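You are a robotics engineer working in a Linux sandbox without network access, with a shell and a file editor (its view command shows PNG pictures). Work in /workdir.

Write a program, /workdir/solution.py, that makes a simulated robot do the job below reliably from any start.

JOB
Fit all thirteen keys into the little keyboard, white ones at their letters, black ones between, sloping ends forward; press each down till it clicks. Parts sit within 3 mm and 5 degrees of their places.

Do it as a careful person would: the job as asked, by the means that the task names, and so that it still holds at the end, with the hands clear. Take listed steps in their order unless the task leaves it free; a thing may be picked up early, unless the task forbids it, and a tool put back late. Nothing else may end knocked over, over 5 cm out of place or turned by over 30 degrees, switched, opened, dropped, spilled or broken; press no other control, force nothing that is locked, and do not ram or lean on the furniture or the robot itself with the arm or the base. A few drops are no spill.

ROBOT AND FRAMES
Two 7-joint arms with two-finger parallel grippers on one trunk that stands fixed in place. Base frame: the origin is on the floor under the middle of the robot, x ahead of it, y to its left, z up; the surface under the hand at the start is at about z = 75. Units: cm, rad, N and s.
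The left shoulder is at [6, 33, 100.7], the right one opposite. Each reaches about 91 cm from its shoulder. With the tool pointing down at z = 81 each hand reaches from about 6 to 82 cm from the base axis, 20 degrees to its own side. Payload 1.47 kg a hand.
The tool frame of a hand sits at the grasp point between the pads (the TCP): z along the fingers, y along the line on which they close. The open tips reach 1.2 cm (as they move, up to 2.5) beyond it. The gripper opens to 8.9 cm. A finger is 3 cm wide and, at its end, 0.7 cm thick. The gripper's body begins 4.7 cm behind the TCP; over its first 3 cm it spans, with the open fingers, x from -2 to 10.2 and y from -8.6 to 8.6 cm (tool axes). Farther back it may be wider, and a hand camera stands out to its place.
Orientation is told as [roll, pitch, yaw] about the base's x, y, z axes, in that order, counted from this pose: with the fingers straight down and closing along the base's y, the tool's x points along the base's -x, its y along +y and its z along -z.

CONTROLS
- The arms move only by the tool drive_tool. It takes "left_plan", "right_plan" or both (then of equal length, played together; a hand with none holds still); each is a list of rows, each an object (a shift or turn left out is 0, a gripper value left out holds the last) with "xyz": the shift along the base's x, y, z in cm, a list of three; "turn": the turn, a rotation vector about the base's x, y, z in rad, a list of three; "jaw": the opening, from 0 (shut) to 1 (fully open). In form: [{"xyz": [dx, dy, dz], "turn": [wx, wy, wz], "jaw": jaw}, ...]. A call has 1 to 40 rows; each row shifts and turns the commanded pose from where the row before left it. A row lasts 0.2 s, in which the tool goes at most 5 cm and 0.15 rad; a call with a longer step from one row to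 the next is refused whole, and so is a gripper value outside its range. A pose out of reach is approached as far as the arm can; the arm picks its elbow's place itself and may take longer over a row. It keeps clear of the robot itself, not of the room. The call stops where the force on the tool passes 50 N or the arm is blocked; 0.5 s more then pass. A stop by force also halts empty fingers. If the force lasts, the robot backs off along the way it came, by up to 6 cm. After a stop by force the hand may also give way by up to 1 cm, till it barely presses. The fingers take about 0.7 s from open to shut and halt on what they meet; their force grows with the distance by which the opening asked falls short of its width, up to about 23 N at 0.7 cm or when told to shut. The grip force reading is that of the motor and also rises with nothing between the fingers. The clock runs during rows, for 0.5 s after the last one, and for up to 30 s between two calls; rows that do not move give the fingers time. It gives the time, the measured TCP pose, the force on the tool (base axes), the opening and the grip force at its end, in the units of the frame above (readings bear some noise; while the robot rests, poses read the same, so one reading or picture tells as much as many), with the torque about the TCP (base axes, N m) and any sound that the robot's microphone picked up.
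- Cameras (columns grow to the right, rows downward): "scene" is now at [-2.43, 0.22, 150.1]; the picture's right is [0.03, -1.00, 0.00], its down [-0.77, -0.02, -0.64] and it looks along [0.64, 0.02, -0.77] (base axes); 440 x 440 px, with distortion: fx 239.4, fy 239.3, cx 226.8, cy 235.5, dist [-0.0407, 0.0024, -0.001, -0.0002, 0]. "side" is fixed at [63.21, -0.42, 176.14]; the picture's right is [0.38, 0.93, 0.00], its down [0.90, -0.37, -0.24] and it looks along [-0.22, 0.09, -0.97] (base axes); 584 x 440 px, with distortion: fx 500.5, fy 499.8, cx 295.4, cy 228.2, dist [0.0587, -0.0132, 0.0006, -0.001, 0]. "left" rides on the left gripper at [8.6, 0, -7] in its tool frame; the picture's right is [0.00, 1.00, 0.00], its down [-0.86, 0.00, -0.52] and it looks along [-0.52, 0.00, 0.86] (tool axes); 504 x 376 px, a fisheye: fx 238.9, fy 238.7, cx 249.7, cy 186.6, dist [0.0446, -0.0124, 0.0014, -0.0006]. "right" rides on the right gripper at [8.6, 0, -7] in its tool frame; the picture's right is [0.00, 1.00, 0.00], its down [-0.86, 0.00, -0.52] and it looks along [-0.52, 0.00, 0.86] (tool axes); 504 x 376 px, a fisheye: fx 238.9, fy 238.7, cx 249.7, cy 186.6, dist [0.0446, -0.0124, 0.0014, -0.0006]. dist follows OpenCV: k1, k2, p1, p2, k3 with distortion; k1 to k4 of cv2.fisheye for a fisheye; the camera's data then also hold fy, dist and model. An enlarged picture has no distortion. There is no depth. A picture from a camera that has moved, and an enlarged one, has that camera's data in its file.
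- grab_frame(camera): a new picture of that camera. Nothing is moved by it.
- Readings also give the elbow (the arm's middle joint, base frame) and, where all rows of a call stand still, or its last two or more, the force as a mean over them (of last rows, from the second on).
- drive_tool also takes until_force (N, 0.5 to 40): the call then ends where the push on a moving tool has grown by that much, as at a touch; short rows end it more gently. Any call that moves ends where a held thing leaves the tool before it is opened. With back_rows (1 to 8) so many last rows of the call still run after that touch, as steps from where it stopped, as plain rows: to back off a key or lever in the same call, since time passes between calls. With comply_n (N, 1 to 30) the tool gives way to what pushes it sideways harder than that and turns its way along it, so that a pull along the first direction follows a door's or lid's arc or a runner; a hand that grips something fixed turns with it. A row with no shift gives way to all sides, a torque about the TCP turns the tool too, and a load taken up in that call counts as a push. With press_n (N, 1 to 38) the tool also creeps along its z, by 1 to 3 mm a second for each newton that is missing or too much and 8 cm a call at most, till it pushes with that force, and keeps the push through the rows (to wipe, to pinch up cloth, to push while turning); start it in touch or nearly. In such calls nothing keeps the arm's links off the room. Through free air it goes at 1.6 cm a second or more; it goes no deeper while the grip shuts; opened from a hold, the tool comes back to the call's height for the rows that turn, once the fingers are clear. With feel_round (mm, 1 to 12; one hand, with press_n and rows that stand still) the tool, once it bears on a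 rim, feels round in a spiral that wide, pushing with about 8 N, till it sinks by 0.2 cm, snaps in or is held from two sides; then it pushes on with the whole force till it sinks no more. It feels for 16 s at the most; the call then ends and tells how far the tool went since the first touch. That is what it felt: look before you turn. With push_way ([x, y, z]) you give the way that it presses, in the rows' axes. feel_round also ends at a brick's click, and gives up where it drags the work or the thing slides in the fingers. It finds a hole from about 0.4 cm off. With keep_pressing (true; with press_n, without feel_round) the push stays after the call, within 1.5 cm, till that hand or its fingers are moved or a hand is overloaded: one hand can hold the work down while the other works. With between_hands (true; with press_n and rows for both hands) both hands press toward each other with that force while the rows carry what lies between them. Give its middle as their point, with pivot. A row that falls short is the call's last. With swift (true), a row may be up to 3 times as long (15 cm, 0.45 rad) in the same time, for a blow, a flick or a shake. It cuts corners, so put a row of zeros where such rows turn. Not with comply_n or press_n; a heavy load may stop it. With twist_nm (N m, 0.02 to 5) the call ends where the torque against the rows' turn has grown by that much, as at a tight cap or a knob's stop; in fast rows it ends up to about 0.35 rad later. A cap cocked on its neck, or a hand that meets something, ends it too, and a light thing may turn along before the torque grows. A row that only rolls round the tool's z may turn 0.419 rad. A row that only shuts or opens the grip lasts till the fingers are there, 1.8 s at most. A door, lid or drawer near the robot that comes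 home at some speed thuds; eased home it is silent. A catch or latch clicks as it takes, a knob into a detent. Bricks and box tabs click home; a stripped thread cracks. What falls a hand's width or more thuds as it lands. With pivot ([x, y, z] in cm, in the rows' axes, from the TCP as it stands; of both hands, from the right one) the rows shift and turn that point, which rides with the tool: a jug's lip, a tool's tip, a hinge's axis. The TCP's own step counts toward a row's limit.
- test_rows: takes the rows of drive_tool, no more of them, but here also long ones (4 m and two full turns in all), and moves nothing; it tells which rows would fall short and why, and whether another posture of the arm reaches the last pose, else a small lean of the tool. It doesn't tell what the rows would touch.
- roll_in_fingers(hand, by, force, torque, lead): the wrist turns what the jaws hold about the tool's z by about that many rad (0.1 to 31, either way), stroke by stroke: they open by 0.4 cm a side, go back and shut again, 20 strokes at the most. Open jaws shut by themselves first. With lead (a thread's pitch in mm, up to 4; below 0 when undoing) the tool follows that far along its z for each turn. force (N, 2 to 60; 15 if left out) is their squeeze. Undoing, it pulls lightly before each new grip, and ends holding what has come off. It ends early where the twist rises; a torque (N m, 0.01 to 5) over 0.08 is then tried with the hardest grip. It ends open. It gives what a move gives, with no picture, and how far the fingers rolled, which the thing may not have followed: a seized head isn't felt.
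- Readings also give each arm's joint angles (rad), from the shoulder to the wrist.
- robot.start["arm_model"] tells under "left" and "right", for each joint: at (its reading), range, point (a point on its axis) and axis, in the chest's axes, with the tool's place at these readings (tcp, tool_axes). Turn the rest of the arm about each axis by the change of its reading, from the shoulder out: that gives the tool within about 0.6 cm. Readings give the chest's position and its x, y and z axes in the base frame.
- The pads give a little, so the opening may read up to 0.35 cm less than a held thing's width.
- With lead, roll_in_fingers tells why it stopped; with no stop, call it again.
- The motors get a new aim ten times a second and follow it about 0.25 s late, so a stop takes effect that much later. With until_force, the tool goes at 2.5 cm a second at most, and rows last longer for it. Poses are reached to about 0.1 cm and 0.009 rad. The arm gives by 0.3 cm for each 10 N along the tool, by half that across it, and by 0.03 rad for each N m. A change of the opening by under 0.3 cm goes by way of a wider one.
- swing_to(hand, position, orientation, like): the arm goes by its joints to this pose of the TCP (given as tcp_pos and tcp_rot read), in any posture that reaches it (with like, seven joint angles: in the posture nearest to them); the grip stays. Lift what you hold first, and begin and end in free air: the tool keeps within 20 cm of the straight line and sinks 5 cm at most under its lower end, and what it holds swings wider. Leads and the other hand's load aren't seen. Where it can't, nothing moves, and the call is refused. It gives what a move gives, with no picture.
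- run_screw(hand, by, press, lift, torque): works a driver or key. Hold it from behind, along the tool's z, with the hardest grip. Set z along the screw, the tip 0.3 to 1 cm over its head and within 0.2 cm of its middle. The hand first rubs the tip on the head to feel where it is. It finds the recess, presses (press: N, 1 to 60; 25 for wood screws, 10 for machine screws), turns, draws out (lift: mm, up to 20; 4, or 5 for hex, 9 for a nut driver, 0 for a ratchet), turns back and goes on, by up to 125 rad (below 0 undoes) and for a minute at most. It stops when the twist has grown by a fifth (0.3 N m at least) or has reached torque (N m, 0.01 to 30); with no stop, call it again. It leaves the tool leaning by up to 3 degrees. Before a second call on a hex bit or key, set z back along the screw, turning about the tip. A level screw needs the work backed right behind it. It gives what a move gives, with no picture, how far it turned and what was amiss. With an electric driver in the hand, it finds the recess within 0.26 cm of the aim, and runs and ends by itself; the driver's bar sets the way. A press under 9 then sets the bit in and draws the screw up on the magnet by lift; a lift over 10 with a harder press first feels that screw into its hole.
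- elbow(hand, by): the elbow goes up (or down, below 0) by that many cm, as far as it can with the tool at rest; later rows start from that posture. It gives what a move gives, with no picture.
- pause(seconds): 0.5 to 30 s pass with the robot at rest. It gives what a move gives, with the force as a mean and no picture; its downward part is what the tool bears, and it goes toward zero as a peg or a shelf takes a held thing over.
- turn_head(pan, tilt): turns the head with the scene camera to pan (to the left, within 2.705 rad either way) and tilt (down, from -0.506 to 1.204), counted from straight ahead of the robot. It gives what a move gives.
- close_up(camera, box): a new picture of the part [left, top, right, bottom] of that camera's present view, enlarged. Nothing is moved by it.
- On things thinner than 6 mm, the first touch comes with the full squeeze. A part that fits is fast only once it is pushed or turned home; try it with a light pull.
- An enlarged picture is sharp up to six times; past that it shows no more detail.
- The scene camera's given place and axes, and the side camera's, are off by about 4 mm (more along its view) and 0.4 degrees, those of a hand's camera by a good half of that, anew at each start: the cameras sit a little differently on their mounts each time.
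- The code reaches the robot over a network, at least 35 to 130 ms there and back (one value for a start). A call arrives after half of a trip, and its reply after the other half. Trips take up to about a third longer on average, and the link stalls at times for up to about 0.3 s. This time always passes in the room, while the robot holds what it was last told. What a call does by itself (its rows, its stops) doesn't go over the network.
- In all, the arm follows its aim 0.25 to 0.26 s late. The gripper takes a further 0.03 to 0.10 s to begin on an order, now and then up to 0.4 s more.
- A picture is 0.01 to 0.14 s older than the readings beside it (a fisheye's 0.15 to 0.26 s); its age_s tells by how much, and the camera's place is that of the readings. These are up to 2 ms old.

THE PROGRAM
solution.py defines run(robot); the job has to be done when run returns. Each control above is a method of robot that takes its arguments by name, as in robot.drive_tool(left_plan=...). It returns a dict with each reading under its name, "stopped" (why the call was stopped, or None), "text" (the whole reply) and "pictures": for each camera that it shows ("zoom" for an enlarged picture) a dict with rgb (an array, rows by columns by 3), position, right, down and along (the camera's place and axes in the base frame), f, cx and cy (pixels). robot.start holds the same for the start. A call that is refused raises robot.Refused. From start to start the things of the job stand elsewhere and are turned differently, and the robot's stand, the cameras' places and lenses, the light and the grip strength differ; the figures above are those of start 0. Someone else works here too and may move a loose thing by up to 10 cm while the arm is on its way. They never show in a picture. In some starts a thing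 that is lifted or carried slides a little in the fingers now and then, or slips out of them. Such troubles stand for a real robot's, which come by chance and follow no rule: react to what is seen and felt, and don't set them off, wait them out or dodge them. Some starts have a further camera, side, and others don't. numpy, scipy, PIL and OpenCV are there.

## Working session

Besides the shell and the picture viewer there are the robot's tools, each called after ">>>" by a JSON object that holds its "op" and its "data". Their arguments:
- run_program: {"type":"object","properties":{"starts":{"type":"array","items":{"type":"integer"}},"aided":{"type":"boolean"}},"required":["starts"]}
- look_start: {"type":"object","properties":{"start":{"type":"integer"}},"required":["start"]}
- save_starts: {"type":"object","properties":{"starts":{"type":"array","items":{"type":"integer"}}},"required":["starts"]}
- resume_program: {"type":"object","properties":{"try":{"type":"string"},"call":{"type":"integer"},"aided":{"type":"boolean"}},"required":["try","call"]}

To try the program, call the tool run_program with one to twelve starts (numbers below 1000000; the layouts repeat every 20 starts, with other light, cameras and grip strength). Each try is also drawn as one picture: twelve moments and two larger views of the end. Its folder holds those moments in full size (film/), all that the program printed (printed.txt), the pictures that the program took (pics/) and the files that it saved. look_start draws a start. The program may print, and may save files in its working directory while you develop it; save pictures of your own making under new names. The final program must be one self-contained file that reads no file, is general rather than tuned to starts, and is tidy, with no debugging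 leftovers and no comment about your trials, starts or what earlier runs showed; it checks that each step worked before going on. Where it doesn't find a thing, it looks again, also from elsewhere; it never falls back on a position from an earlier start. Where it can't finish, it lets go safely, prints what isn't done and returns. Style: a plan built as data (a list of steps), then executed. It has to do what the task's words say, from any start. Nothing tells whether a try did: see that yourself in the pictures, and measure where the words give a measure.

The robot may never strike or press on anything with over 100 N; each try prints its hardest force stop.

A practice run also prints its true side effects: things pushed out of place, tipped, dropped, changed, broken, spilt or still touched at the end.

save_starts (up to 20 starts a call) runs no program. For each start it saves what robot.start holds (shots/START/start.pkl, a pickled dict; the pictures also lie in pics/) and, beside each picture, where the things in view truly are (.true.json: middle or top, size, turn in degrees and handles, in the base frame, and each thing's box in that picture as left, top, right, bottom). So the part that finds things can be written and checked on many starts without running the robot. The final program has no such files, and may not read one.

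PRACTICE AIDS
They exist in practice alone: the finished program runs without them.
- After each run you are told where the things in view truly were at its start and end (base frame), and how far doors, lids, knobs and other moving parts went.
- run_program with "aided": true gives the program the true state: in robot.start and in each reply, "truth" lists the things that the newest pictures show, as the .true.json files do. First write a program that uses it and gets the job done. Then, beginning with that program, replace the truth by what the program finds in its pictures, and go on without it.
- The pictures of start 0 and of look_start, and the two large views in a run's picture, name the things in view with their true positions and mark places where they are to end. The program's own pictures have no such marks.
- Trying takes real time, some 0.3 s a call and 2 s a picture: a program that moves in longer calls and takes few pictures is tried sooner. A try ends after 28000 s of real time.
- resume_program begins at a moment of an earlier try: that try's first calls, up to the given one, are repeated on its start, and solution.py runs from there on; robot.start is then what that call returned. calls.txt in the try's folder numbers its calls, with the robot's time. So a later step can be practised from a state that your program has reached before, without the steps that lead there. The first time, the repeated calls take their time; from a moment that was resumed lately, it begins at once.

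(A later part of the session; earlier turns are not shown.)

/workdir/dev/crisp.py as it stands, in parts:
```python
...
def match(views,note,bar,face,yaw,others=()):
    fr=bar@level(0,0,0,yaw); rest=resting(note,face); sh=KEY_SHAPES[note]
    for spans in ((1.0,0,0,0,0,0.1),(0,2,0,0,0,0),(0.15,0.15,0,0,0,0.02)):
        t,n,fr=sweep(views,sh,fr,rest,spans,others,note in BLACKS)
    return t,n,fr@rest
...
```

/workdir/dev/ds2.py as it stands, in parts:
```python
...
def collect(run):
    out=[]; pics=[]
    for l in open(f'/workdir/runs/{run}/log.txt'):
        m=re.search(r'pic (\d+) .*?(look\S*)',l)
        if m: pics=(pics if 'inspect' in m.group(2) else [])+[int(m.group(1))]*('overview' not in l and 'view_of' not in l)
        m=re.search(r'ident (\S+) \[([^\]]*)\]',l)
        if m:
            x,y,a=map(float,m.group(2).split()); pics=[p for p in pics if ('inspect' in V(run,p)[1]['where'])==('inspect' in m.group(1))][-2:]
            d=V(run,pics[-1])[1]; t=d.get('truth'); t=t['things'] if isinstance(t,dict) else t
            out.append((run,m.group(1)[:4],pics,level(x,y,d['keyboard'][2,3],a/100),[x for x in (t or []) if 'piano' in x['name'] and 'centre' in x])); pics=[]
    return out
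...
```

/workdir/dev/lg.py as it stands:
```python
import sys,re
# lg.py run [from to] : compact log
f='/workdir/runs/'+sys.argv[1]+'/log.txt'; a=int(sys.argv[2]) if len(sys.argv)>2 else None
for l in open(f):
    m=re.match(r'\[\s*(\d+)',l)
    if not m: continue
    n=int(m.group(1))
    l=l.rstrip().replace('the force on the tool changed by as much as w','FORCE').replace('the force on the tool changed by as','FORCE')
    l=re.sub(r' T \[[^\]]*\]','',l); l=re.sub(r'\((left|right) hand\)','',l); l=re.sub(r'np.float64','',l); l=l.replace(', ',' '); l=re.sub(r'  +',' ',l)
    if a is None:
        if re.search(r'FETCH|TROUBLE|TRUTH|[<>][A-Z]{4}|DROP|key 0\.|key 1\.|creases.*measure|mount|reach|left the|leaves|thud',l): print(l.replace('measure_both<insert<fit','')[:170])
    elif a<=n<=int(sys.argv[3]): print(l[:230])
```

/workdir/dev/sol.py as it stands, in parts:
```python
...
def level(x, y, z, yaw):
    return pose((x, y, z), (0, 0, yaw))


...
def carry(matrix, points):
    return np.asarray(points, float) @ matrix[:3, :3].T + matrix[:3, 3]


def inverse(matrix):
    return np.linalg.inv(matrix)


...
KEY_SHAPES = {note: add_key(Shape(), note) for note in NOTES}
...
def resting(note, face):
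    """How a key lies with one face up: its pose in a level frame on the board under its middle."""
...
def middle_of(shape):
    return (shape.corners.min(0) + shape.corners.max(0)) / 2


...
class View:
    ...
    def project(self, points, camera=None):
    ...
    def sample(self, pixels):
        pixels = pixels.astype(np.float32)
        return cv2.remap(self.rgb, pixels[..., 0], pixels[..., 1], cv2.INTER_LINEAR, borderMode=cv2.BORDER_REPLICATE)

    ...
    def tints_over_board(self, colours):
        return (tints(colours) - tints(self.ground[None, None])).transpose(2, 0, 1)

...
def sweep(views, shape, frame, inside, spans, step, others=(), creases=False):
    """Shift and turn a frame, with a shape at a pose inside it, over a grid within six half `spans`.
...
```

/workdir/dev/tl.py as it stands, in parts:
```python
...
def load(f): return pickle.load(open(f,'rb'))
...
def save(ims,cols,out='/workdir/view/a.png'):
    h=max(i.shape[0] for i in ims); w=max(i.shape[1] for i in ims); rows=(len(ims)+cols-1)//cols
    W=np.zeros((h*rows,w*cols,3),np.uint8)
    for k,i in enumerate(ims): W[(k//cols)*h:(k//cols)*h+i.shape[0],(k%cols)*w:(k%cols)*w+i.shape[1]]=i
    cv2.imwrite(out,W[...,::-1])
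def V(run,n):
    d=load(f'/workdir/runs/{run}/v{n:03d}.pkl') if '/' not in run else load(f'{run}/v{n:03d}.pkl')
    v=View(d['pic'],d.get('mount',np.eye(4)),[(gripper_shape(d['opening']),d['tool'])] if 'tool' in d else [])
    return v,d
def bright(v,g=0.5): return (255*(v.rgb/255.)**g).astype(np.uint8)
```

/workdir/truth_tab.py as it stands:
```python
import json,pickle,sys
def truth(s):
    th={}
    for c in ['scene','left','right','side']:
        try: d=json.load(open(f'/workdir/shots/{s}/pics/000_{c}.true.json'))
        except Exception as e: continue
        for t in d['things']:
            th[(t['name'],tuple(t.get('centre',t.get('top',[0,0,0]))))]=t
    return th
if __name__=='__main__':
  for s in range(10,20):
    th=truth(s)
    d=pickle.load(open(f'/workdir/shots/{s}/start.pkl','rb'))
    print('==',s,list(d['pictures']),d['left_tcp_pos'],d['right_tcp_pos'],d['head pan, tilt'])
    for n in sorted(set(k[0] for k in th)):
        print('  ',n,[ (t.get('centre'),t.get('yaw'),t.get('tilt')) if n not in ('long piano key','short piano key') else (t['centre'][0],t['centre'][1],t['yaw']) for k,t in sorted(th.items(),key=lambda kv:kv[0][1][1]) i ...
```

>>> {"op": "run_program", "data": {"starts": [61,62,64,65,71,76], "aided": true}}

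```text
start 61: the program ran to its end; ended at 9954 s after 5624 calls; force stops 0; side effects: none; picture: runs/012_start61/film.png
truly, at the start (base frame, cm): little keyboard middle [49.8, 3.0, 77.8], turned -90.0 degrees; long piano key middle [43.6, -24.0, 76.7], turned -86.0 degrees; long piano key middle [44.3, 26.3, 76.7], turned 90.0 degrees; long piano key middle [43.6, -13.0, 76.7], turned -88.0 degrees; long piano key middle [43.6, 35.5, 76.7], turned -87.0 degrees; long piano key middle [43.6, -29.5, 76.7], turned -92.0 degrees; long piano key middle [43.6, 19.0, 76.7], turned -92.0 degrees; long piano key middle [43.6, 30.0, 76.7], turned -89.0 degrees; long piano key middle [43.6, -18.5, 76.7], turned -93.0 degrees; short piano key middle [58.5, 30.0, 77.2], turned -85.0 degrees; short piano key middle [58.5, -14.5, 77.2], turned -94.0 degrees; short piano key middle [58.5, 20.5, 77.2], turned -96.0 degrees; short piano key middle [58.5, -19.5, 77.2], turned -87.0 degrees; short piano key middle [58.5, -24.5, 77.2], turned -92.0 degrees; work board middle [49.3, 3.0, 75.4], turned -90.0 degrees
truly, at the end (base frame, cm): little keyboard middle [50.1, 3.1, 77.8], turned -88.0 degrees; long piano key middle [48.4, 11.3, 78.8], turned -88.0 degrees; long piano key middle [48.4, 9.0, 78.8], turned -88.0 degrees; long piano key middle [48.5, 6.6, 78.8], turned -88.0 degrees; long piano key middle [48.5, 4.3, 78.8], turned -88.0 degrees; long piano key middle [48.6, 1.9, 78.8], turned -88.0 degrees; long piano key middle [48.7, -0.4, 78.8], turned -88.0 degrees; long piano key middle [48.7, -2.8, 78.8], turned -88.0 degrees; long piano key middle [48.8, -5.1, 78.8], turned -88.0 degrees; short piano key middle [54.2, 16.0, 76.4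], turned -88.0 degrees; short piano key middle [54.1, -9.4, 76.4], turned -89.0 degrees; short piano key middle [50.9, 7.6, 79.4], turned -89.0 degrees; short piano key middle [51.1, 0.8, 79.4], turned -89.0 degrees; short piano key middle [51.4, -16.0, 76.4], turned -19.0 degrees; top c key middle [66.5, 61.6, 81.0], turned to -0.0 degrees (shut 0.0, open 3.0); highest b key middle [65.7, 63.7, 81.0], turned to -0.0 degrees (shut 0.0, open 3.0)
truly, parts that move: top c key turns from 0 (shut) to 3 (open) degrees: -0 at the start, -0 to -0 on the way, -0 at the end; highest b key turns from 0 (shut) to 3 (open) degrees: -0 at the start, -0 to -0 on the way, -0 at the end
fit_next: the key slipped out of the fingers
fit_next: dropped
fit_next: the key is not where it was
fit_next: the fingers met something on the way down
fit_next: the fingers met something on the way down
fit_next: the key slipped out of the fingers
fit_next: dropped
fit_next: no hand gets the key to its seat
fit_next: no hand gets the key to its seat
fit_next: no hand gets the key to its seat
fit_next: dropped
fit_next: no hand gets the key to its seat
fit_next: dropped
fit_next: the key is not where it was
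fit_next: dropped
fit_next: no hand gets the key to its seat
fit_next: no hand gets the key to its seat
Not fitted: C#, F#, A#
robot time 9954.0 calls 5521 pics 2079 real 14854 cpu 783

start 62: the program ran to its end; ended at 4271 s after 2513 calls; force stops 0; side effects: none; picture: runs/012_start62/film.png
truly, at the start (base frame, cm): little keyboard middle [44.8, -7.0, 77.8], turned -90.0 degrees; long piano key middle [38.6, -34.0, 76.7], turned -86.0 degrees; long piano key middle [38.6, 14.5, 76.7], turned -93.0 degrees; long piano key middle [38.6, -23.0, 76.7], turned -88.0 degrees; long piano key middle [38.6, 25.5, 76.7], turned -87.0 degrees; long piano key middle [38.6, -39.5, 76.7], turned -92.0 degrees; long piano key middle [37.5, 9.8, 76.7], turned 86.0 degrees; long piano key middle [38.6, 20.0, 76.7], turned -89.0 degrees; long piano key middle [38.6, -28.5, 76.7], turned -93.0 degrees; short piano key middle [53.5, 20.0, 77.2], turned -85.0 degrees; short piano key middle [53.5, -24.5, 77.2], turned -94.0 degrees; short piano key middle [53.5, 10.5, 77.2], turned -96.0 degrees; short piano key middle [53.5, -29.5, 77.2], turned -87.0 degrees; short piano key middle [54.8, -34.0, 77.2], turned 83.0 degrees; work board middle [44.3, -7.0, 75.4], turned -90.0 degrees; tumbler middle [71.0, -35.0, 79.6], turned -90.0 degrees
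truly, at the end (base frame, cm): little keyboard middle [44.8, -7.0, 77.8], turned -90.0 degrees; long piano key middle [43.3, 1.2, 78.8], turned -90.0 degrees; long piano key middle [43.3, -1.1, 78.8], turned -90.0 degrees; long piano key middle [43.3, -3.5, 78.8], turned -90.0 degrees; long piano key middle [43.3, -5.8, 78.8], turned -90.0 degrees; long piano key middle [41.0, -24.9, 78.2], turned 90.0 degrees; long piano key middle [43.3, -10.5, 78.8], turned -90.0 degrees; long piano key middle [43.3, -12.9, 78.8], turned -90.0 degrees; long piano key middle [43.3, -15.2, 78.8], turned -90.0 degrees; short piano key middle [51.1, 19.6, 77.2], turned -90.0 degrees; short piano key middle [53.5, -24.5, 77.2], turned -94.0 degrees; short piano key middle [37.8, 15.1, 77.2], turned -90.0 degrees; short piano key middle [49.8, -28.3, 77.2], turned -90.0 degrees; short piano key middle [54.8, -34.0, 77.2], turned 83.0 degrees; highest b key middle [60.7, 53.7, 81.0], turned to -0.0 degrees (shut 0.0, open 3.0); top c key middle [61.5, 51.6, 81.0], turned to -0.0 degrees (shut 0.0, open 3.0)
truly, parts that move: highest b key turns from 0 (shut) to 3 (open) degrees: -0 at the start, -0 to -0 on the way, -0 at the end; top c key turns from 0 (shut) to 3 (open) degrees: -0 at the start, -0 to -0 on the way, -0 at the end; high a key turns from 0 (shut) to 3 (open) degrees: -0 at the start, -0 to -0 on the way, -0 at the end; highest a sharp key turns from 0 (shut) to 3 (open) degrees: -0 at the start, -0 to -0 on the way, -0 at the end
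fit_next: dropped
fit_next: dropped
fit_next: dropped
fit_next: the key is not where it was
fit_next: the key is not where it was
fit_next: the key does not go onto its pegs
fit_next: dropped
fit_next: the key is not where it was
fit_next: the key is not where it was
fit_next: the key is not where it was
fit_next: the key is not where it was
Not fitted: C#, D#, F#, G, G#, A#
robot time 4270.5 calls 2476 pics 1304 real 6548 cpu 898

start 64: the program ran to its end; ended at 407 s after 218 calls; force stops 0; side effects: none; picture: runs/012_start64/film.png
truly, at the start (base frame, cm): little keyboard middle [54.8, -7.0, 77.8], turned -90.0 degrees; long piano key middle [48.6, -34.0, 76.7], turned -86.0 degrees; long piano key middle [48.6, 14.5, 76.7], turned -93.0 degrees; long piano key middle [48.6, -23.0, 76.7], turned -88.0 degrees; long piano key middle [51.8, 27.5, 76.7], turned 55.0 degrees; long piano key middle [48.6, -39.5, 76.7], turned -92.0 degrees; long piano key middle [48.6, 9.0, 76.7], turned -92.0 degrees; long piano key middle [48.6, 20.0, 76.7], turned -89.0 degrees; long piano key middle [48.6, -28.5, 76.7], turned -93.0 degrees; short piano key middle [63.5, 20.0, 77.2], turned -85.0 degrees; short piano key middle [63.5, -24.5, 77.2], turned -94.0 degrees; short piano key middle [63.5, 10.5, 77.2], turned -96.0 degrees; short piano key middle [63.5, -29.5, 77.2], turned -87.0 degrees; short piano key middle [63.5, -34.5, 77.2], turned -92.0 degrees; work board middle [54.3, -7.0, 75.4], turned -90.0 degrees
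truly, at the end (base frame, cm): little keyboard middle [54.8, -7.0, 77.8], turned -90.0 degrees; long piano key middle [48.6, -34.0, 76.7], turned -86.0 degrees; long piano key middle [48.6, 14.5, 76.7], turned -93.0 degrees; long piano key middle [50.4, -45.2, 76.7], turned -90.0 degrees; long piano key middle [51.8, 27.5, 76.7], turned 55.0 degrees; long piano key middle [48.6, -39.5, 76.7], turned -92.0 degrees; long piano key middle [54.6, 5.5, 76.8], turned -180.0 degrees; long piano key middle [48.6, 20.0, 76.7], turned -89.0 degrees; long piano key middle [48.6, -28.5, 76.7], turned -93.0 degrees; short piano key middle [63.5, 20.0, 77.2], turned -85.0 degrees; short piano key middle [63.5, -24.5, 77.2], turned -94.0 degrees; short piano key middle [60.2, 32.0, 77.2], turned -90.0 degrees; short piano key middle [63.5, -29.5, 77.2], turned -87.0 degrees; short piano key middle [63.5, -34.5, 77.2], turned -92.0 degrees; highest b key middle [70.7, 53.7, 81.0], turned to -0.0 degrees (shut 0.0, open 3.0); top c key middle [71.5, 51.6, 81.0], turned to -0.0 degrees (shut 0.0, open 3.0)
truly, parts that move: highest b key turns from 0 (shut) to 3 (open) degrees: -0 at the start, -0 to -0 on the way, -0 at the end; top c key turns from 0 (shut) to 3 (open) degrees: -0 at the start, -0 to -0 on the way, -0 at the end
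fit_next: dropped
fit_next: dropped
fit_next: the hand did not get to its place
fit_next: the hand did not get to its place
fit_next: the hand did not get to its place
Not fitted: C, C#, D, D#, E, F, F#, G, G#, A, A#, B, high C
robot time 407.2 calls 211 pics 104 real 683 cpu 109

start 65: the program ran to its end; ended at 1559 s after 824 calls; force stops 0; side effects: none; picture: runs/012_start65/film.png
truly, at the start (base frame, cm): little keyboard middle [60.9, 3.5, 77.8], turned 175.0 degrees; long piano key middle [53.6, -24.0, 76.7], turned -86.0 degrees; long piano key middle [53.6, 24.5, 76.7], turned -93.0 degrees; long piano key middle [53.6, -13.0, 76.7], turned -88.0 degrees; long piano key middle [53.6, 35.5, 76.7], turned -87.0 degrees; long piano key middle [53.6, -29.5, 76.7], turned -92.0 degrees; long piano key middle [53.6, 19.0, 76.7], turned -92.0 degrees; long piano key middle [53.6, 30.0, 76.7], turned -89.0 degrees; long piano key middle [53.6, -18.5, 76.7], turned -93.0 degrees; short piano key middle [68.5, 30.0, 77.2], turned -85.0 degrees; short piano key middle [68.5, -14.5, 77.2], turned -94.0 degrees; short piano key middle [68.5, 20.5, 77.2], turned -96.0 degrees; short piano key middle [68.5, -19.5, 77.2], turned -87.0 degrees; short piano key middle [68.5, -24.5, 77.2], turned -92.0 degrees; work board middle [59.3, 3.0, 75.4], turned -90.0 degrees
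truly, at the end (base frame, cm): little keyboard middle [60.9, 3.5, 77.8], turned 175.0 degrees; long piano key middle [69.2, 4.3, 78.8], turned 175.0 degrees; long piano key middle [66.9, 4.5, 78.8], turned 175.0 degrees; long piano key middle [64.5, 4.7, 78.8], turned 175.0 degrees; long piano key middle [62.2, 4.9, 78.8], turned 175.0 degrees; long piano key middle [59.8, 5.1, 78.8], turned 175.0 degrees; long piano key middle [57.5, 5.3, 78.8], turned 175.0 degrees; long piano key middle [55.1, 5.5, 78.8], turned 175.0 degrees; long piano key middle [52.8, 5.7, 78.8], turned 175.0 degrees; short piano key middle [55.8, 3.0, 79.4], turned 175.0 degrees; short piano key middle [61.1, 2.5, 79.4], turned 175.0 degrees; short piano key middle [58.5, 2.7, 79.4], turned 176.0 degrees; short piano key middle [65.3, 2.2, 79.4], turned 175.0 degrees; short piano key middle [68.1, 1.9, 79.4], turned 175.0 degrees
truly, parts that move: top c key turns from 0 (shut) to 3 (open) degrees: -0 at the start, -0 to -0 on the way, -0 at the end
calibrate: the views of the keyboard do not agree
calibrate: the views of the keyboard do not agree
calibrate: the views of the keyboard do not agree
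calibrate: the views of the keyboard do not agree
fit_next: dropped
fit_next: dropped
fit_next: the key slipped out of the fingers
fit_next: the key slipped out of the fingers
fit_next: the key slipped out of the fingers
fit_next: dropped
fit_next: the key is not where it was
All thirteen keys are in and have clicked.
robot time 1559.0 calls 809 pics 324 real 2204 cpu 194

start 71: the program ran to its end; ended at 2189 s after 1077 calls; force stops 0; side effects: none; picture: runs/012_start71/film.png
truly, at the start (base frame, cm): little keyboard middle [41.9, 2.7, 77.8], turned 10.0 degrees; long piano key middle [33.6, -24.0, 76.7], turned -86.0 degrees; long piano key middle [30.5, 24.6, 76.7], turned 97.0 degrees; long piano key middle [33.6, -13.0, 76.7], turned -88.0 degrees; long piano key middle [33.6, 35.5, 76.7], turned -87.0 degrees; long piano key middle [33.6, -29.5, 76.7], turned -92.0 degrees; long piano key middle [33.6, 19.0, 76.7], turned -92.0 degrees; long piano key middle [33.6, 30.0, 76.7], turned -89.0 degrees; long piano key middle [33.6, -18.5, 76.7], turned -93.0 degrees; short piano key middle [48.5, 30.0, 77.2], turned -85.0 degrees; short piano key middle [48.5, -14.5, 77.2], turned -94.0 degrees; short piano key middle [48.5, 20.5, 77.2], turned -96.0 degrees; short piano key middle [48.5, -19.5, 77.2], turned -87.0 degrees; short piano key middle [48.5, -24.5, 77.2], turned -92.0 degrees; work board middle [39.3, 3.0, 75.4], turned -90.0 degrees; headphone lead middle [66.5, 11.6, 76.0]
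truly, at the end (base frame, cm): little keyboard middle [41.2, 2.5, 77.8], turned 9.0 degrees; long piano key middle [33.3, -0.3, 78.8], turned 9.0 degrees; long piano key middle [35.6, 0.1, 78.8], turned 9.0 degrees; long piano key middle [37.9, 0.4, 78.8], turned 9.0 degrees; long piano key middle [40.2, 0.8, 78.8], turned 9.0 degrees; long piano key middle [42.6, 1.2, 78.8], turned 9.0 degrees; long piano key middle [44.9, 1.5, 78.8], turned 9.0 degrees; long piano key middle [47.2, 1.9, 78.8], turned 9.0 degrees; long piano key middle [49.5, 2.3, 78.8], turned 9.0 degrees; short piano key middle [43.3, 3.8, 79.4], turned 9.0 degrees; short piano key middle [40.7, 3.3, 79.4], turned 9.0 degrees; short piano key middle [36.6, 2.7, 79.4], turned 9.0 degrees; short piano key middle [33.8, 2.3, 79.4], turned 9.0 degrees; short piano key middle [46.0, 4.2, 79.4], turned 9.0 degrees; top c key middle [56.5, 61.6, 81.0], turned to -0.0 degrees (shut 0.0, open 3.0); highest b key middle [55.7, 63.7, 81.0], turned to -0.0 degrees (shut 0.0, open 3.0)
truly, parts that move: top c key turns from 0 (shut) to 3 (open) degrees: -0 at the start, -0 to -0 on the way, -0 at the end; highest b key turns from 0 (shut) to 3 (open) degrees: -0 at the start, -0 to -0 on the way, -0 at the end
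fit_next: dropped
fit_next: the key slipped out of the fingers
fit_next: dropped
fit_next: dropped
fit_next: the key slipped out of the fingers
fit_next: dropped
fit_next: the key is not where it was
fit_next: there is no room for the fingers beside the key
fit_next: the key is not where it was
fit_next: the key is not where it was
fit_next: there is no room for the fingers beside the key
fit_next: the other hand did not get to the key
fit_next: the key slipped out of the fingers
All thirteen keys are in and have clicked.
robot time 2188.7 calls 1061 pics 303 real 2905 cpu 135

start 76: the program ran to its end; ended at 1990 s after 1156 calls; force stops 0; side effects: none; picture: runs/012_start76/film.png
truly, at the start (base frame, cm): little keyboard middle [49.8, -2.0, 77.8], turned -90.0 degrees; long piano key middle [43.6, -29.0, 76.7], turned -86.0 degrees; long piano key middle [43.6, 19.5, 76.7], turned -93.0 degrees; long piano key middle [42.1, -18.9, 76.7], turned 87.0 degrees; long piano key middle [43.6, 30.5, 76.7], turned -87.0 degrees; long piano key middle [43.6, -34.5, 76.7], turned -92.0 degrees; long piano key middle [43.6, 14.0, 76.7], turned -92.0 degrees; long piano key middle [43.6, 25.0, 76.7], turned -89.0 degrees; long piano key middle [43.6, -23.5, 76.7], turned -93.0 degrees; short piano key middle [58.5, 25.0, 77.2], turned -85.0 degrees; short piano key middle [58.5, -19.5, 77.2], turned -94.0 degrees; short piano key middle [58.5, 17.4, 77.2], turned -95.0 degrees; short piano key middle [58.5, -24.5, 77.2], turned -87.0 degrees; short piano key middle [58.5, -29.5, 77.2], turned -92.0 degrees; work board middle [49.3, -2.0, 75.4], turned -90.0 degrees
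truly, at the end (base frame, cm): little keyboard middle [49.8, -1.9, 77.8], turned -90.0 degrees; long piano key middle [48.3, 6.3, 78.8], turned -90.0 degrees; long piano key middle [48.3, 3.9, 78.8], turned -90.0 degrees; long piano key middle [48.3, 1.6, 78.8], turned -90.0 degrees; long piano key middle [48.3, -0.8, 78.8], turned -90.0 degrees; long piano key middle [48.3, -3.1, 78.8], turned -90.0 degrees; long piano key middle [48.3, -5.5, 78.8], turned -90.0 degrees; long piano key middle [48.3, -7.8, 78.8], turned -90.0 degrees; long piano key middle [44.3, -18.2, 76.7], turned 86.0 degrees; short piano key middle [58.5, 27.3, 76.4], turned -88.0 degrees; short piano key middle [58.5, -19.5, 77.2], turned -94.0 degrees; short piano key middle [58.5, 17.4, 77.2], turned -95.0 degrees; short piano key middle [58.5, -24.5, 77.2], turned -87.0 degrees; short piano key middle [58.5, -29.5, 77.2], turned -92.0 degrees; highest b key middle [65.7, 58.7, 81.0], turned to -0.0 degrees (shut 0.0, open 3.0); top c key middle [66.5, 56.6, 81.0], turned to -0.0 degrees (shut 0.0, open 3.0)
truly, parts that move: highest b key turns from 0 (shut) to 3 (open) degrees: -0 at the start, -0 to -0 on the way, -0 at the end; top c key turns from 0 (shut) to 3 (open) degrees: -0 at the start, -0 to -0 on the way, -0 at the end
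fit_next: dropped
fit_next: no hand gets the key to its seat
fit_next: dropped
fit_next: no hand gets the key to its seat
fit_next: dropped
fit_next: no hand gets the key to its seat
fit_next: no hand gets the key to its seat
fit_next: no hand gets the key to its seat
fit_next: no hand gets the key to its seat
fit_next: no hand gets the key to its seat
fit_next: no hand gets the key to its seat
fit_next: no hand gets the key to its seat
Not fitted: C#, D#, F#, G#, A#, high C
robot time 1990.3 calls 1143 pics 574 real 2954 cpu 278
```

```bash
cd /workdir/dev; ls ../runs | tail -7; cat > ev.py <<'EOF'
import sys,re
# ev.py run [from to]: events only
a,b=(int(sys.argv[2]),int(sys.argv[3])) if len(sys.argv)>2 else (0,10**9); last=None; out=[]
for l in open('/workdir/runs/'+sys.argv[1]+'/log.txt'):
    m=re.match(r'\[\s*(\d+)\s+([\d.]+)\] (.*)',l)
    if not m or not a<=int(m.group(1))<=b: continue
    t=re.sub(r'  +',' ',m.group(3).replace('np.float64','').replace('array','').replace(', ',' ').replace("'",''))
    if re.match(r'FETCH|TROUBLE|TRUTH \[\(|DROP|>(RETR|SALV|TURN|DRAG)|<(TOUCH|GRAB|TURN_OVER False)| ident inspect',t):
        t=t.replace('TROUBLE','!').replace(' ident inspect<fe','insp').replace('>RETRIEVE','RETR').replace('>SALVAGE','SALV')
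        if t.startswith('insp'): t='insp '+re.sub(r'\[([^\]]*)\]',lambda m:m.group(0),t[5:]).split('] [(',1)[-1].split(')')[0] if '[(' in t else 'insp none'
        out.append((m.group(1)+':' if re.match(r'FETCH|!|DROP|RETR|SALV',t) else '')+t[:150])
print(' | '.join(out))
EOF
for r in 64 76; do echo "== $r"; python3 ev.py 012_start$r | cut -c1-3000; done
```

```text
011_start60
012_start61
012_start62
012_start64
012_start65
012_start71
012_start76
== 64
43:FETCH E | insp E 0.77 0 | 51:DROP E on keyboard [9.81 4.49] | 52:! dropped | TRUTH [(long [10.2 4.5 4.1] -135.0 0)] | 80:SALV 0 [D# E] | 83:RETR [ 52.43 -19.52 78.54] [(long [0.6 2.6 4.1] 0.0 0)] | <TOUCH True | <GRAB True | 123:SALV 0 [D#] | 125:RETR [ 63.65 10.5 146.61] [(short [-0.0 0.1 1.3] 0.0 0)] | <TOUCH True | <GRAB True | 163:FETCH A | insp A 0.75 0 | 171:DROP A on keyboard [-12.89 7.44] | 172:! dropped | TRUTH [(long [-12.5 8.5 0.9] -180.0 90)] | 183:! the hand did not get to its place | TRUTH [(long [-12.5 8.4 0.9] -180.0 90)] | 196:! the hand did not get to its place | TRUTH [(long [-12.5 8.5 0.9] -180.0 90)] | 209:! the hand did not get to its place | TRUTH [(long [-12.5 8.5 0.9] -180.0 90)]
== 76
45:FETCH A | insp A 0.75 0 | 63:FETCH E | insp E 0.79 0 | 82:FETCH D | insp D 0.71 0 | 101:FETCH high C | insp high C 0.79 0 | 111:DROP high C beside [12.36 3. ] | 112:! dropped | TRUTH [(long [3.4 6.8 2.9] -90.0 0) (long [14.8 2.4 0.8] 96.0 180)] | 135:FETCH high C | insp high C 0.44 2 | insp high C 0.46 2 | insp high C 0.43 2 | insp high C 0.45 2 | insp high C 0.43 2 | insp high C 0.45 2 | insp high C 0.43 2 | insp high C 0.44 2 | insp high C 0.44 2 | insp high C 0.44 2 | 180:! no hand gets the key to its seat | TRUTH [(long [15.1 3.1 0.8] 96.0 180)] | 206:FETCH B | insp B 0.73 0 | 224:FETCH C | insp C 0.8 0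 | 233:DROP C on keyboard [13.42 2.16] | 234:! dropped | TRUTH [(long [12.4 2.1 1.0] -86.0 90) (long [-5.9 7.4 2.9] -90.0 0) (long [-3.5 7.3 2.9] -90.0 0) (long [14.9 2.7 0.8] 95.0 180)] | 259:FETCH C | insp F 0.46 1 | insp F 0.74 0 | insp C 0.48 1 | >TURN_OVER C 0 | <TURN_OVER False | >DRAG_CLEAR | <TOUCH True | >DRAG | insp F 0.46 1 | insp F 0.74 0 | insp F 0.46 1 | insp F 0.75 0 | insp F 0.47 1 | insp F 0.76 0 | insp F 0.47 1 | 328:! no hand gets the key to its seat | TRUTH [(long [12.7 2.5 1.0] -86.0 90) (long [-5.8 6.8 2.9] -90.0 0) (long [15.1 3.2 0.8] 95.0 180)] | 352:FETCH F | insp F 0.73 0 | 359:DROP F on key [-20.18 16.21] | 360:! dropped | TRUTH [(long [12.8 2.5 1.0] -85.0 90) (long [-5.8 6.8 2.9] -90.0 0) (long [-25.5 17.6 0.7] 179.0 90) (long [15.2 3.2 0.8] 95.0 180)] | 386:SALV 0 [D#] | 388:RETR [ 58.75 25.02 157.08] [(long [-1.6 -0.6 0.7] 1.55 90) (short [0.2 0.3 1.3] 0.03 0)] | <TOUCH False | <TOUCH False | <TOUCH True | <GRAB False | <TOUCH True | >DRAG | 430:FETCH F | insp F 0.47 1 | >TURN_OVER F 0 | <TURN_OVER False | >DRAG_CLEAR | <TOUCH True | >DRAG | insp F 0.5 3 | >TURN_OVER F 0 | insp F 0.73 0 | 501:FETCH G | insp G 0.76 0 | 523:FETCH C | insp high C 0.4 1 | insp high C 0.45 2 | insp high C 0.42 1 | insp high C 0.44 2 | insp high C 0.43 1 | insp high C 0.43 2 | insp high C 0.42 1 | insp high C 0.45 2 | insp C 0.61 1 | >TURN_OVER C 0 | <TURN_OVER False | >DRAG_CLEAR | <TOUCH True | >DRAG | insp C 0.45 1 | >TURN_OVER C 0 | <TURN_OVER False | >DRAG_CLEAR | <TOUCH True | >DRAG | 594:! no hand gets the key to its seat | TRUTH [(long [12.8 3.0 1.0] -76.0 90) (long [-5.8 6.8 2.9] -90.0 0) (long [-3.5 6.8 2.9] -90.0 0) (long [15.3 3.2 0.8] 95.0 180) (short [-29.4 16.5 0. | 614:FETCH high C | insp C 0.42 1 | insp high C 0.43 2 | insp high C 0.47 2 | insp high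 C 0.45 2 | insp high C 0.49 2 | insp high C 0.44 2 | insp high C 0.48 2 | insp high C 0.46 2 | insp high C 0.49 2 | insp high C 0.46 2 | 661:! no hand gets the key to its seat | TRUTH [(long [12.8 3.1 1.0] -85.0 90) (long [-5.7 6.8 2.9] -90.0 0) (long [15.3 3.2 0.8] 94.0 180) (short [-29.3 16.6 0.5] -88.0 90)] | 683:FETCH C | insp C 0.42 1 | >TURN_OVER C 0 | <TURN_OVER False | >DRAG_CLEAR | <TOUCH True | >DRAG | insp C 0.45 1 | >TURN_OVER C 0 | <TURN_OVER False | >DRAG_CLEAR | <TOUCH True | >DRAG | insp C 0.43 1 | >TURN_OVER C 0 | <TURN_OVER False | >DRAG_CLEAR | <TOUCH T
```

```bash
cd /workdir/dev; python3 lg.py 012_start64 177 183 | cut -c1-210; echo; python3 lg.py 012_start65 6 22 | grep -E "fit|pic|TROUB|view_of" | cut -c1-170; echo; grep -n -A3 ">DRAG$" ../runs/012_start76/log.txt | head -9 | cut -c1-220; grep -B4 -m1 ">DRAG$" ../runs/012_start76/log.txt | cut -c1-200
```

```text
[177 327.9] r move<travel<view_of 29 [54.64 -6.99 90.89] [-0.001 -0.154 0.012] F [0.6 0.6 -0.2] w 0.0 q [-1.5 -0.6 1.9 -3.1]
[178 327.9] pic 100 [113 7 390 198] look<view_of<keyboard_view
[178 327.9] fit confirm_keyboard<locate_keyboard<recover body 1.0 [0.13 0.13 0. 0. 0. 0.51]
[178 327.9] STEP fit_next
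[179 330.3] r move<travel<view_of 9 [61.72 -27.46 98.62] [-0.005 0.199 -0.009] F [-0.3 0.0 -0.4] w 0.0 q [-3. -0.5 3.1 -3.1] right hand out of reach approached as far as the arm can: row 7 (row 7: joint 3 7 at 
[180 331.3] r move<unwind<travel 2 [61.73 -27.4 98.62] [-0.005 0.197 -0.007] F [1.0 -0.2 -0.6] w 0.0 q [-3. -0.5 3.1 -3.1]
[181 333.1] r move<unwind<travel 6 [52.89 -28.24 93.52] [-0.005 0.002 -0.009] F [0.3 0.0 -0.3] w 0.0 q [-2.9 -0. 3. -3. ]
[182 337.1] r travel<view_of<overview 0 [52.76 -28.34 93.58] [0.003 -0.002 -0.011] F [0.6 -0.3 -0.2] w 0.0 q [-3. -0. 3.1 -3. ]
[183 338.4] r move<travel<view_of 6 [58.15 -28.44 96.81] [-0.012 0.127 -0.012] F [0.2 0.1 -1.0] w 0.0 q [-3. -0.3 3. -3.1] right hand out of reach approached as far as the arm can: row 3 (row 3: joint 3 7 at it
[183 338.4] TROUBLE the hand did not get to its place

[ 8 29.7] r move<travel<view_of 15 [60.44 1.22 90.57] [0.0 0.0 -1.585] F [-0.1 0.3 -0.1] w 0.0 q [ 0.8 0.7 -0.3 -1.1]
[ 9 29.7] pic 2 [120 0 390 207] look<view_of<keyboard_view
[ 10 34.1] r move<travel<view_of 18 [65.31 1.71 89.85] [0.347 -0.002 0.112] F [0.0 0.3 0.4] w 0.0 q [ 0.3 0.7 0.1 -2.9]
[ 11 34.1] pic 3 [139 0 364 225] look<view_of<keyboard_view
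[ 12 36.2] r move<travel<view_of 7 [61.6 5.66 91.22] [0.004 -0.248 0.117] F [0.0 0.3 -1.0] w 0.0 q [ 0.7 0.6 -0. -2.6]
[ 13 36.2] pic 4 [146 0 394 215] look<view_of<keyboard_view
[ 13 36.2] TROUBLE the views of the keyboard do not agree
[ 16 46.5] l move<travel<view_of 20 [53.65 2.9 99.25] [0.002 0.218 -3.135] F [-0.1 -0.2 0.0] w 0.02 q [ 2.8 -0.3 -2. 0.9]
[ 17 46.5] pic 5 look<view_of<overview
[ 18 53.3] l move<travel<view_of 28 [63.67 6.21 90.97] [-0.002 -0.15 0.049] F [-0.3 -0.4 -0.1] w 0.02 q [ 2.8 -1. -1.8 -2.1]
[ 19 53.3] pic 6 [141 0 383 217] look<view_of<keyboard_view
[ 19 53.3] fit confirm_keyboard<locate_keyboard<recover body 0.8 [-0.05 0.14 0. 0. 0. 2.58]
[ 21 60.6] r move<travel<view_of 15 [60.46 1.42 90.56] [-0.002 0.002 -1.583] F [0.5 -0.2 0.2] w 0.0 q [ 0.6 0.7 -0.1 -1. ]
[ 22 60.6] pic 7 [121 0 390 209] look<view_of<keyboard_view

410:[276 490.6] >DRAG
411-[277 495.6]   r move<drag<drag_clear 22 [48.78, -14.66, 79.56] [0.0, 0.0, 0.019] F [-1.0, 1.4, 2.4] T [0.03, 0.05, -0.03] w 0.02 q [ 0.7  0.3 -0.3 -2.8]
412-[277 495.6] <DRAG 
413-[277 495.6] <DRAG_CLEAR 
--
618:[405 705.8] >DRAG
619-[406 708.5]   l move<drag<retrieve 11 [61.23, 27.56, 81.06] [0.002, -0.002, -3.135] F [-0.2, 1.8, 2.8] T [0.02, -0.01, -0.04] w 0.01 q [ 0.2  0.5 -0.1  0.1]
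620-[406 708.5] <DRAG 
621-[406 708.5] <RETRIEVE True
[274 484.2]   r move<touch<drag_clear 13 [43.7, -14.72, 82.92] [-0.002, 0.0, 0.018] F [-0.1, -0.3, 0.5] T [0.04, 0.02, -0.02] w 0.02 q [ 0.7  0.1 -0.3 -2.7]
[275 489.6]   r move<touch<drag_clear 29 [43.75, -14.76, 79.56] [-0.002, 0.0, 0.018] F [0.2, 0.4, 1.1] T [0.0, -0.01, -0.02] w 0.02 q [ 0.7  0.1 -0.3 -2.8] stopped in row 24 (right hand): the force on
[276 490.6]   r move<touch<drag_clear 7 [43.74, -14.75, 79.56] [-0.002, 0.0, 0.018] F [-0.4, 0.1, 0.7] T [0.02, -0.02, 0.0] w 0.02 q [ 0.7  0.1 -0.3 -2.8] stopped in row 2 (right hand): the force on t
[276 490.6] <TOUCH True
[276 490.6] >DRAG
```

```bash
cd /workdir/dev; for r in 65 71; do echo "== $r"; python3 ev.py 012_start$r | sed -E 's/[0-9]+:FETCH [A-G#a-z ]+ \| insp [A-G#a-z ]+ 0\.[5-9][0-9]* 0 \| ([0-9]+:FETCH)/\1/g' | cut -c1-3600; done
```

```text
== 65
13:! the views of the keyboard do not agree | 26:! the views of the keyboard do not agree | 39:! the views of the keyboard do not agree | 52:! the views of the keyboard do not agree | 116:FETCH E | insp E 0.74 0 | 125:DROP E on keyboard [6.59 9.87] | 126:! dropped | TRUTH [(long [6.4 10.0 4.8] -45.0 1)] | 152:SALV 0 [E] | 157:RETR [ 52.05 0.49 219.91] [(long [0.2 -3.0 4.8] 0.16 1)] | <TOUCH True | <GRAB True | 214:FETCH D | insp D 0.7 0 | 223:DROP D on keyboard [7.73 5.34] | 224:! dropped | TRUTH [(long [7.6 5.1 3.3] -12.0 58)] | 248:SALV 0 [D] | 253:RETR [ 53.14 5.52 287.98] [(long [-0.1 -1.9 3.3] 0.05 58) (long [-4.3 -0.9 2.9] 0.17 0)] | <TOUCH True | <GRAB False | <TOUCH True | <GRAB True | 298:FETCH D | insp D 0.7 0 | 306:! the key slipped out of the fingers | TRUTH [(long [3.9 26.5 2.0] -38.0 11) (long [3.6 6.8 2.9] 175.0 0)] | 331:SALV 0 [D A#] | 334:RETR [ 56.6 -12.6 246.09] [(long [-0.4 1.9 2.0] 0.02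 11)] | <TOUCH True | <GRAB True | 366:SALV 0 [A#] | 409:FETCH B | insp B 0.76 0 | 449:FETCH F | insp F 0.76 0 | 458:! the key slipped out of the fingers | TRUTH [(long [3.6 6.7 3.0] 175.0 0) (long [6.0 6.7 3.0] 175.0 0) (long [8.3 6.6 3.0] 175.0 0)] | 482:FETCH F | insp F 0.76 0 | 489:! the key slipped out of the fingers | TRUTH [(long [3.5 6.8 3.0] 175.0 0) (long [5.9 6.8 3.0] 175.0 0) (long [8.2 6.8 3.0] 175.0 0)] | 537:FETCH D | insp D 0.7 0 | 576:FETCH F# | insp C# 0.54 0 | 613:FETCH D# | insp C# 0.55 0 | 631:FETCH A# | insp C# 0.51 0 | 640:DROP A# on keyboard [-8.52 3.24] | 641:! dropped | TRUTH [(long [6.0 6.8 3.0] 175.0 0) (long [8.3 6.8 3.0] 175.0 0) (short [-8.4 3.4 5.4] -31.0 0)] | 660:SALV 0 [A#] | 676:SALV 3 [A#] | 715:FETCH A# | insp none | 717:! the key is not where it was | TRUTH [(long [3.6 6.8 3.0] 175.0 0) (long [6.0 6.8 3.0] 175.0 0) (long [8.3 6.7 3.0] 175.0 0) (short [-8.4 1.5 5.4] -57.0 0) (short [2.5 9.3 3.6] 176. | 749:SALV 0 [A#] | 760:SALV 3 [A#] | 762:RETR [ 69.28 9.86 219.91] [(short [-0.4 -0.4 5.4] -0.05 0)] | <TOUCH True | <GRAB True | 788:FETCH A# | insp A# 0.53 0 | insp A# 0.52 0
== 71
41:SALV 0 [C#] | 71:FETCH A | insp A 0.75 0 | 80:DROP A on keyboard [-6.87 13.49] | 81:! dropped | TRUTH [(long [-6.6 13.3 4.8] -27.0 7)] | 103:SALV 0 [C# A] | 122:SALV 3 [A] | 127:RETR [ 31.38 1.27 240.86] [(long [1.0 -5.7 4.8] 0.26 7)] | <TOUCH True | <GRAB True | 158:SALV 0 [C#] | 196:FETCH high C | insp high C 0.75 0 | 236:FETCH C | insp C 0.76 0 | 255:FETCH B | insp B 0.78 0 | 264:! the key slipped out of the fingers | 303:FETCH G | insp G 0.67 0 | 344:FETCH G# | insp C# 0.61 0 | 353:DROP G# on key [12.84 34.04] | 354:! dropped | TRUTH [(long [-8.2 6.8 2.9] 10.0 0) (short [13.5 36.8 0.5] -100.0 90)] | 369:SALV 0 [C#] | 400:FETCH D# | insp C# 0.57 0 | 411:DROP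 D# on keyboard [13.56 9.77] | 412:! dropped | TRUTH [(short [14.2 36.6 0.6] -100.0 90) (short [16.8 10.8 0.4] 3.0 93)] | 426:SALV 0 [C#] | 429:RETR [57.75 8.09 99.48] [(short [0.1 -0.3 0.4] -0.94 93)] | <TOUCH True | <GRAB True | 454:FETCH D# | insp C# 0.52 1 | >TURN_OVER D# 0 | 463:! the key slipped out of the fingers | TRUTH [(long [-5.9 7.2 3.0] 10.0 0) (long [-3.6 7.2 3.0] 10.0 0) (long [3.4 7.2 3.0] 10.0 0) (short [14.1 36.7 0.6] -100.0 90) (short [6.5 26.1 0.6] - | 476:SALV 0 [C#] | 507:FETCH C# | insp C# 0.57 0 | 516:DROP C# on keyboard [9.67 8.61] | 517:! dropped | TRUTH [(long [-8.2 6.7 2.9] 10.0 0) (long [-5.9 6.8 2.9] 10.0 0) (long [-3.5 6.8 2.9] 10.0 0) (short [2.2 9.3 3.5] 10.0 0) (short [13.5 36.7 0.5] -100 | 530:SALV 0 [C#] | 541:FETCH A# | insp none | 543:! the key is not where it was | TRUTH [(short [14.2 36.6 0.5] -100.0 90) (short [6.6 26.1 0.5] -57.0 90) (short [15.0 7.1 -0.3] 4.0 90)] | 556:SALV 0 [C#] | 566:FETCH A# | insp C# 0.34 3 | >TURN_OVER A# 0 | <TURN_OVER False | >DRAG_CLEAR | <TOUCH False | <TOUCH False | <TOUCH False | <TOUCH False | <TOUCH False | <TOUCH False | <TOUCH False | <TOUCH False | <TOUCH False | <TOUCH False | <TOUCH False | <TOUCH False | <TOUCH False | <TOUCH False | <TOUCH False | 636:! there is no room for the fingers beside the key | TRUTH [(long [-5.9 7.2 2.9] 10.0 0) (short [14.1 36.7 0.5] -100.0 90) (short [6.5 26.1 0.5] -57.0 90) (short [14.8 7.1 -0.3] 3.0 90)] | 654:SALV 0 [C#] | 666:FETCH C# | insp C# 0.54 1 | >TURN_OVER C# 0 | insp C# 0.58 0 | 704:FETCH A# | insp none | 708:! the key is not where it was | TRUTH [(short [13.6 36.8 0.5] -100.0 90) (short [14.9 7.3 -0.3] 3.0 90)] | 720:SALV 0 [D#] | 730:FETCH A# | insp none | 732:! the key is not where it was | TRUTH [(long [-5.9 7.2 2.9] 10.0 0) (short [14.1 36.7 0.5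] -100.0 90) (short [14.8 7.1 -0.3] 3.0 90)] | 744:SALV 0 [D#] | 754:FETCH D# | insp D# 0.48 1 | >TURN_OVER D# 0 | insp D# 0.58 0 | 792:FETCH A# | insp A# 0.34 3 | >TURN_OVER A# 0 | <TURN_OVER False | >DRAG_CLEAR | <TOUCH True | >DRAG | insp A# 0.35 3 | insp A# 0.37 3 | >TURN_OVER A# 0 | <TURN_OVER False | >DRAG_CLEAR | <TOUCH True | >DRAG | 825:SALV 0 [A#] | insp A# 0.35 3 | >TURN_OVER A# 0 | <TURN_OVER False | >DRAG_CLEAR | <TOUCH False | <TOUCH False | <TOUCH False | <TOUCH False | <TOUCH False | <TOUCH False | <TOUCH False | <TOUCH False | <TOUCH False | <TOUCH False | <TOUCH False | <TOUCH False | <TOUCH False | <TOUCH False | <TOUCH False | 907:! there is no room for the fingers beside the key | TRUTH [(long [2.7 6.8 3.0] 9.0 0) (long [5.1 6.8 3.0] 9.0 0) (long [7.4 6.8 3.0] 9.0 0) (short [1.6 9.3 3.6] 9.0 0) (short [-1.1 9.3 3.6] 9.0 0) (shor | 919:SALV 0 [A#] | 924:RETR [55.4 4.23 20.94] [(short [0.8 -0.5 -0.2] -0.21 90)] | <TOUCH False | <TOUCH True | <GRAB False | <TOUCH False | <TOUCH False | 948:SALV 0 [A#] | 953:RETR [ 55.65 3.73 282.74] [(short [-0.6 -0.3 -0.2] 0.31 90)] | <TOUCH False | <TOUCH F
```

```bash
cd /workdir/dev; cat > ds2.py <<'EOF'
# collect (run, kind, pic numbers, bar, truth, logged result) of each identify call
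from tl import *
import re,sys,os
def collect(run,limit=700):
    out=[]; pics=[]
    for l in open(f'/workdir/runs/{run}/log.txt'):
        m=re.search(r'pic (\d+) .*?(look\S*)',l)
        if m:
            if int(m.group(1))>limit: break
            pics=([p for p in pics if p[1]] if 'inspect' in l else [])+[(int(m.group(1)),'inspect' in l)]
        m=re.search(r'ident (\S+) \[([^\]]*)\] (.*)',l)
        if m:
            x,y,a=map(float,m.group(2).split()); pics=[p[0] for p in pics][-2:]
            d=V(run,pics[-1])[1]; t=d.get('truth'); t=t['things'] if isinstance(t,dict) else t
            r=re.search(r"\('([^']*)', ([\d.]+), (\d)\)",m.group(3))
            out.append((run,m.group(1)[:4],pics,level(x,y,d['keyboard'][2,3],a/100),[x for x in (t or []) if 'piano' in x['name'] and 'centre' in x],(r.group(1),float(r.group(2)),int(r.group(3))) if r else None)); pics=[]
    return out
def match(bar,tr):
    def err(t):
        e=carry(inverse(bar),t['centre']); return abs(e[0])/1.5+abs(e[1])/3.5 if abs(e[0])<1.5 and abs(e[1])<3.5 else 9
    t=min(tr,key=err,default=None)
    return t if t is not None and err(t)<9 else None
if __name__=='__main__':
    D=load('ident.pkl') if os.path.exists('ident.pkl') else []
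    for run in sys.argv[1:]: D=[o for o in D if o[0]!=run]+collect(run)
    pickle.dump(D,open('ident.pkl','wb')); print(len(D))
EOF
rm ident.pkl; python3 ds2.py 011_start59 011_start60 012_start61 012_start62 012_start64 012_start65 012_start71 012_start76
cat > t22.py <<'EOF'
from ds2 import *
import collections
D=load('ident.pkl'); S=collections.defaultdict(list); bad=[]
for run,kind,pics,bar,tr,r in D:
    t=match(bar,tr)
    if t is None: S['F'].append(r[1] if r else 0); continue
    cls=('B' if 'short' in t['name'] else 'W')+kind+str(int(round(t['tilt']/90)) if abs(t['tilt']/90-round(t['tilt']/90))<.06 and t['foot_top_z'][0]<76.2 else 'x')
    S[cls].append(r[1] if r else 0)
    if cls[0]=='B' and cls[-1]=='0' and (not r or r[1]<0.38): bad.append((run,pics[-1],kind,r,bar,t))
for k in sorted(S): print(k,len(S[k]),np.percentile(S[k],[0,5,25,50,95,100]))
print(len(bad),collections.Counter((b[0],tuple(np.round(b[5]['centre'][:2]).tolist())) for b in bad))
seen=set(); ims=[]
for run,n,kind,r,bar,t in bad:
    key=(run,tuple(np.round(t['centre'][:2])))
    if key in seen or run<'012' or len(ims)==12: continue
    seen.add(key); v,d=V(run,n); T=level(*t['centre'][:2],bar[2,3],np.radians(t['yaw']))@resting('C#',0)
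    line=middle_of(KEY_SHAPES['C#'])*np.linspace((1,.1,1),(1,1.9,1),30)
    print(run,n,kind,r,carry(inverse(bar),t['centre'])[:2],round(float(sweep([v],KEY_SHAPES['C#'],T,np.eye(4),(.3,.3,0,0,0,.03),.05,(),True)[0]),2),round(float(sweep([v],KEY_SHAPES['C#'],T,np.eye(4),(.3,.3,0,0,0,.03),.05)[0]),2),np.median(v.tints_over_board(v.sample(v.project(carry(T,line))[None])),(1,2)))
    ims.append(cv2.resize(bright(v,.6),None,fx=.6,fy=.6))
save(ims,4)
EOF
python3 t22.py
```

```text
2317
Binsp0 32 [0.49  0.51  0.548 0.58  0.62  0.64 ]
Binsp1 20 [0.    0.    0.347 0.45  0.521 0.54 ]
Binsp2 1 [0.45 0.45 0.45 0.45 0.45 0.45]
Bsigh0 622 [0.   0.36 0.42 0.44 0.52 0.62]
Bsigh1 45 [0.37  0.392 0.43  0.46  0.518 0.52 ]
Bsigh2 3 [0.48  0.481 0.485 0.49  0.562 0.57 ]
F 896 [0.   0.   0.   0.   0.37 0.77]
Winsp0 121 [0.62 0.71 0.75 0.76 0.8  0.8 ]
Winsp1 25 [0.4   0.42  0.43  0.46  0.654 0.68 ]
Winsp2 74 [0.43  0.43  0.44  0.45  0.483 0.54 ]
Wsigh0 438 [0.   0.6  0.66 0.69 0.8  0.82]
Wsigh1 18 [0.5   0.559 0.63  0.635 0.641 0.65 ]
Wsigh2 20 [0.44  0.602 0.61  0.62  0.64  0.64 ]
Wsighx 2 [0.44  0.446 0.468 0.495 0.544 0.55 ]
49 Counter({('012_start65', (68.0, 30.0)): 9, ('012_start65', (68.0, 20.0)): 9, ('012_start71', (48.0, -14.0)): 5, ('012_start76', (58.0, 25.0)): 5, ('012_start62', (54.0, -24.0)): 4, ('012_start64', (64.0, 10.0)): 3, ('012_start64', (64.0, 20.0)): 3, ('012_start71', (48.0, 30.0)): 3, ('011_start59', (64.0, -20.0)): 1, ('011_start60', (58.0, 30.0)): 1, ('011_start60', (58.0, -24.0)): 1, ('012_start62', (52.0, 20.0)): 1, ('012_start65', (68.0, -14.0)): 1, ('012_start71', (48.0, -20.0)): 1, ('012_start71', (48.0, 20.0)): 1, ('012_start71', (48.0, -24.0)): 1})
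012_start62 59 sigh ('C#', 0.36, 0) [0.429 0.422] 0.36 0.38 [-0.762  0.681 -0.597]
012_start62 655 sigh None [-0.346  1.038] 0.57 0.57 [-1.557  0.369 -0.331]
012_start64 23 sigh ('C#', 0.37, 0) [0.143 0.075] 0.37 0.42 [-0.769  0.624 -0.539]
012_start64 48 sigh ('C#', 0.36, 0) [0.063 0.024] 0.36 0.45 [-0.81   0.643 -0.528]
012_start65 44 sigh ('C#', 0.36, 0) [-0.134  0.064] 0.36 0.44 [-0.815  0.647 -0.521]
012_start65 45 sigh ('C#', 0.35, 0) [0.104 0.061] 0.35 0.36 [-0.802  0.643 -0.54 ]
012_start65 79 sigh ('C#', 0.37, 0) [-0.24 -0.01] 0.38 0.41 [-0.81   0.632 -0.537]
012_start71 14 sigh None [ 0.032 -0.074] 0.32 0.36 [-0.933  0.647 -0.554]
012_start71 16 sigh ('C#', 0.34, 0) [ 0.04 -0.07] 0.34 0.35 [-0.798  0.662 -0.561]
012_start71 81 sigh ('C#', 0.37, 0) [0.247 0.137] 0.37 0.41 [-0.913  0.677 -0.585]
012_start71 136 sigh None [ 0.501 -0.078] 0.32 0.33 [-0.943  0.666 -0.553]
012_start71 140 sigh ('C#', 0.37, 2) [ 0.29 -0.13] 0.37 0.41 [-1.075  0.741 -0.638]
```

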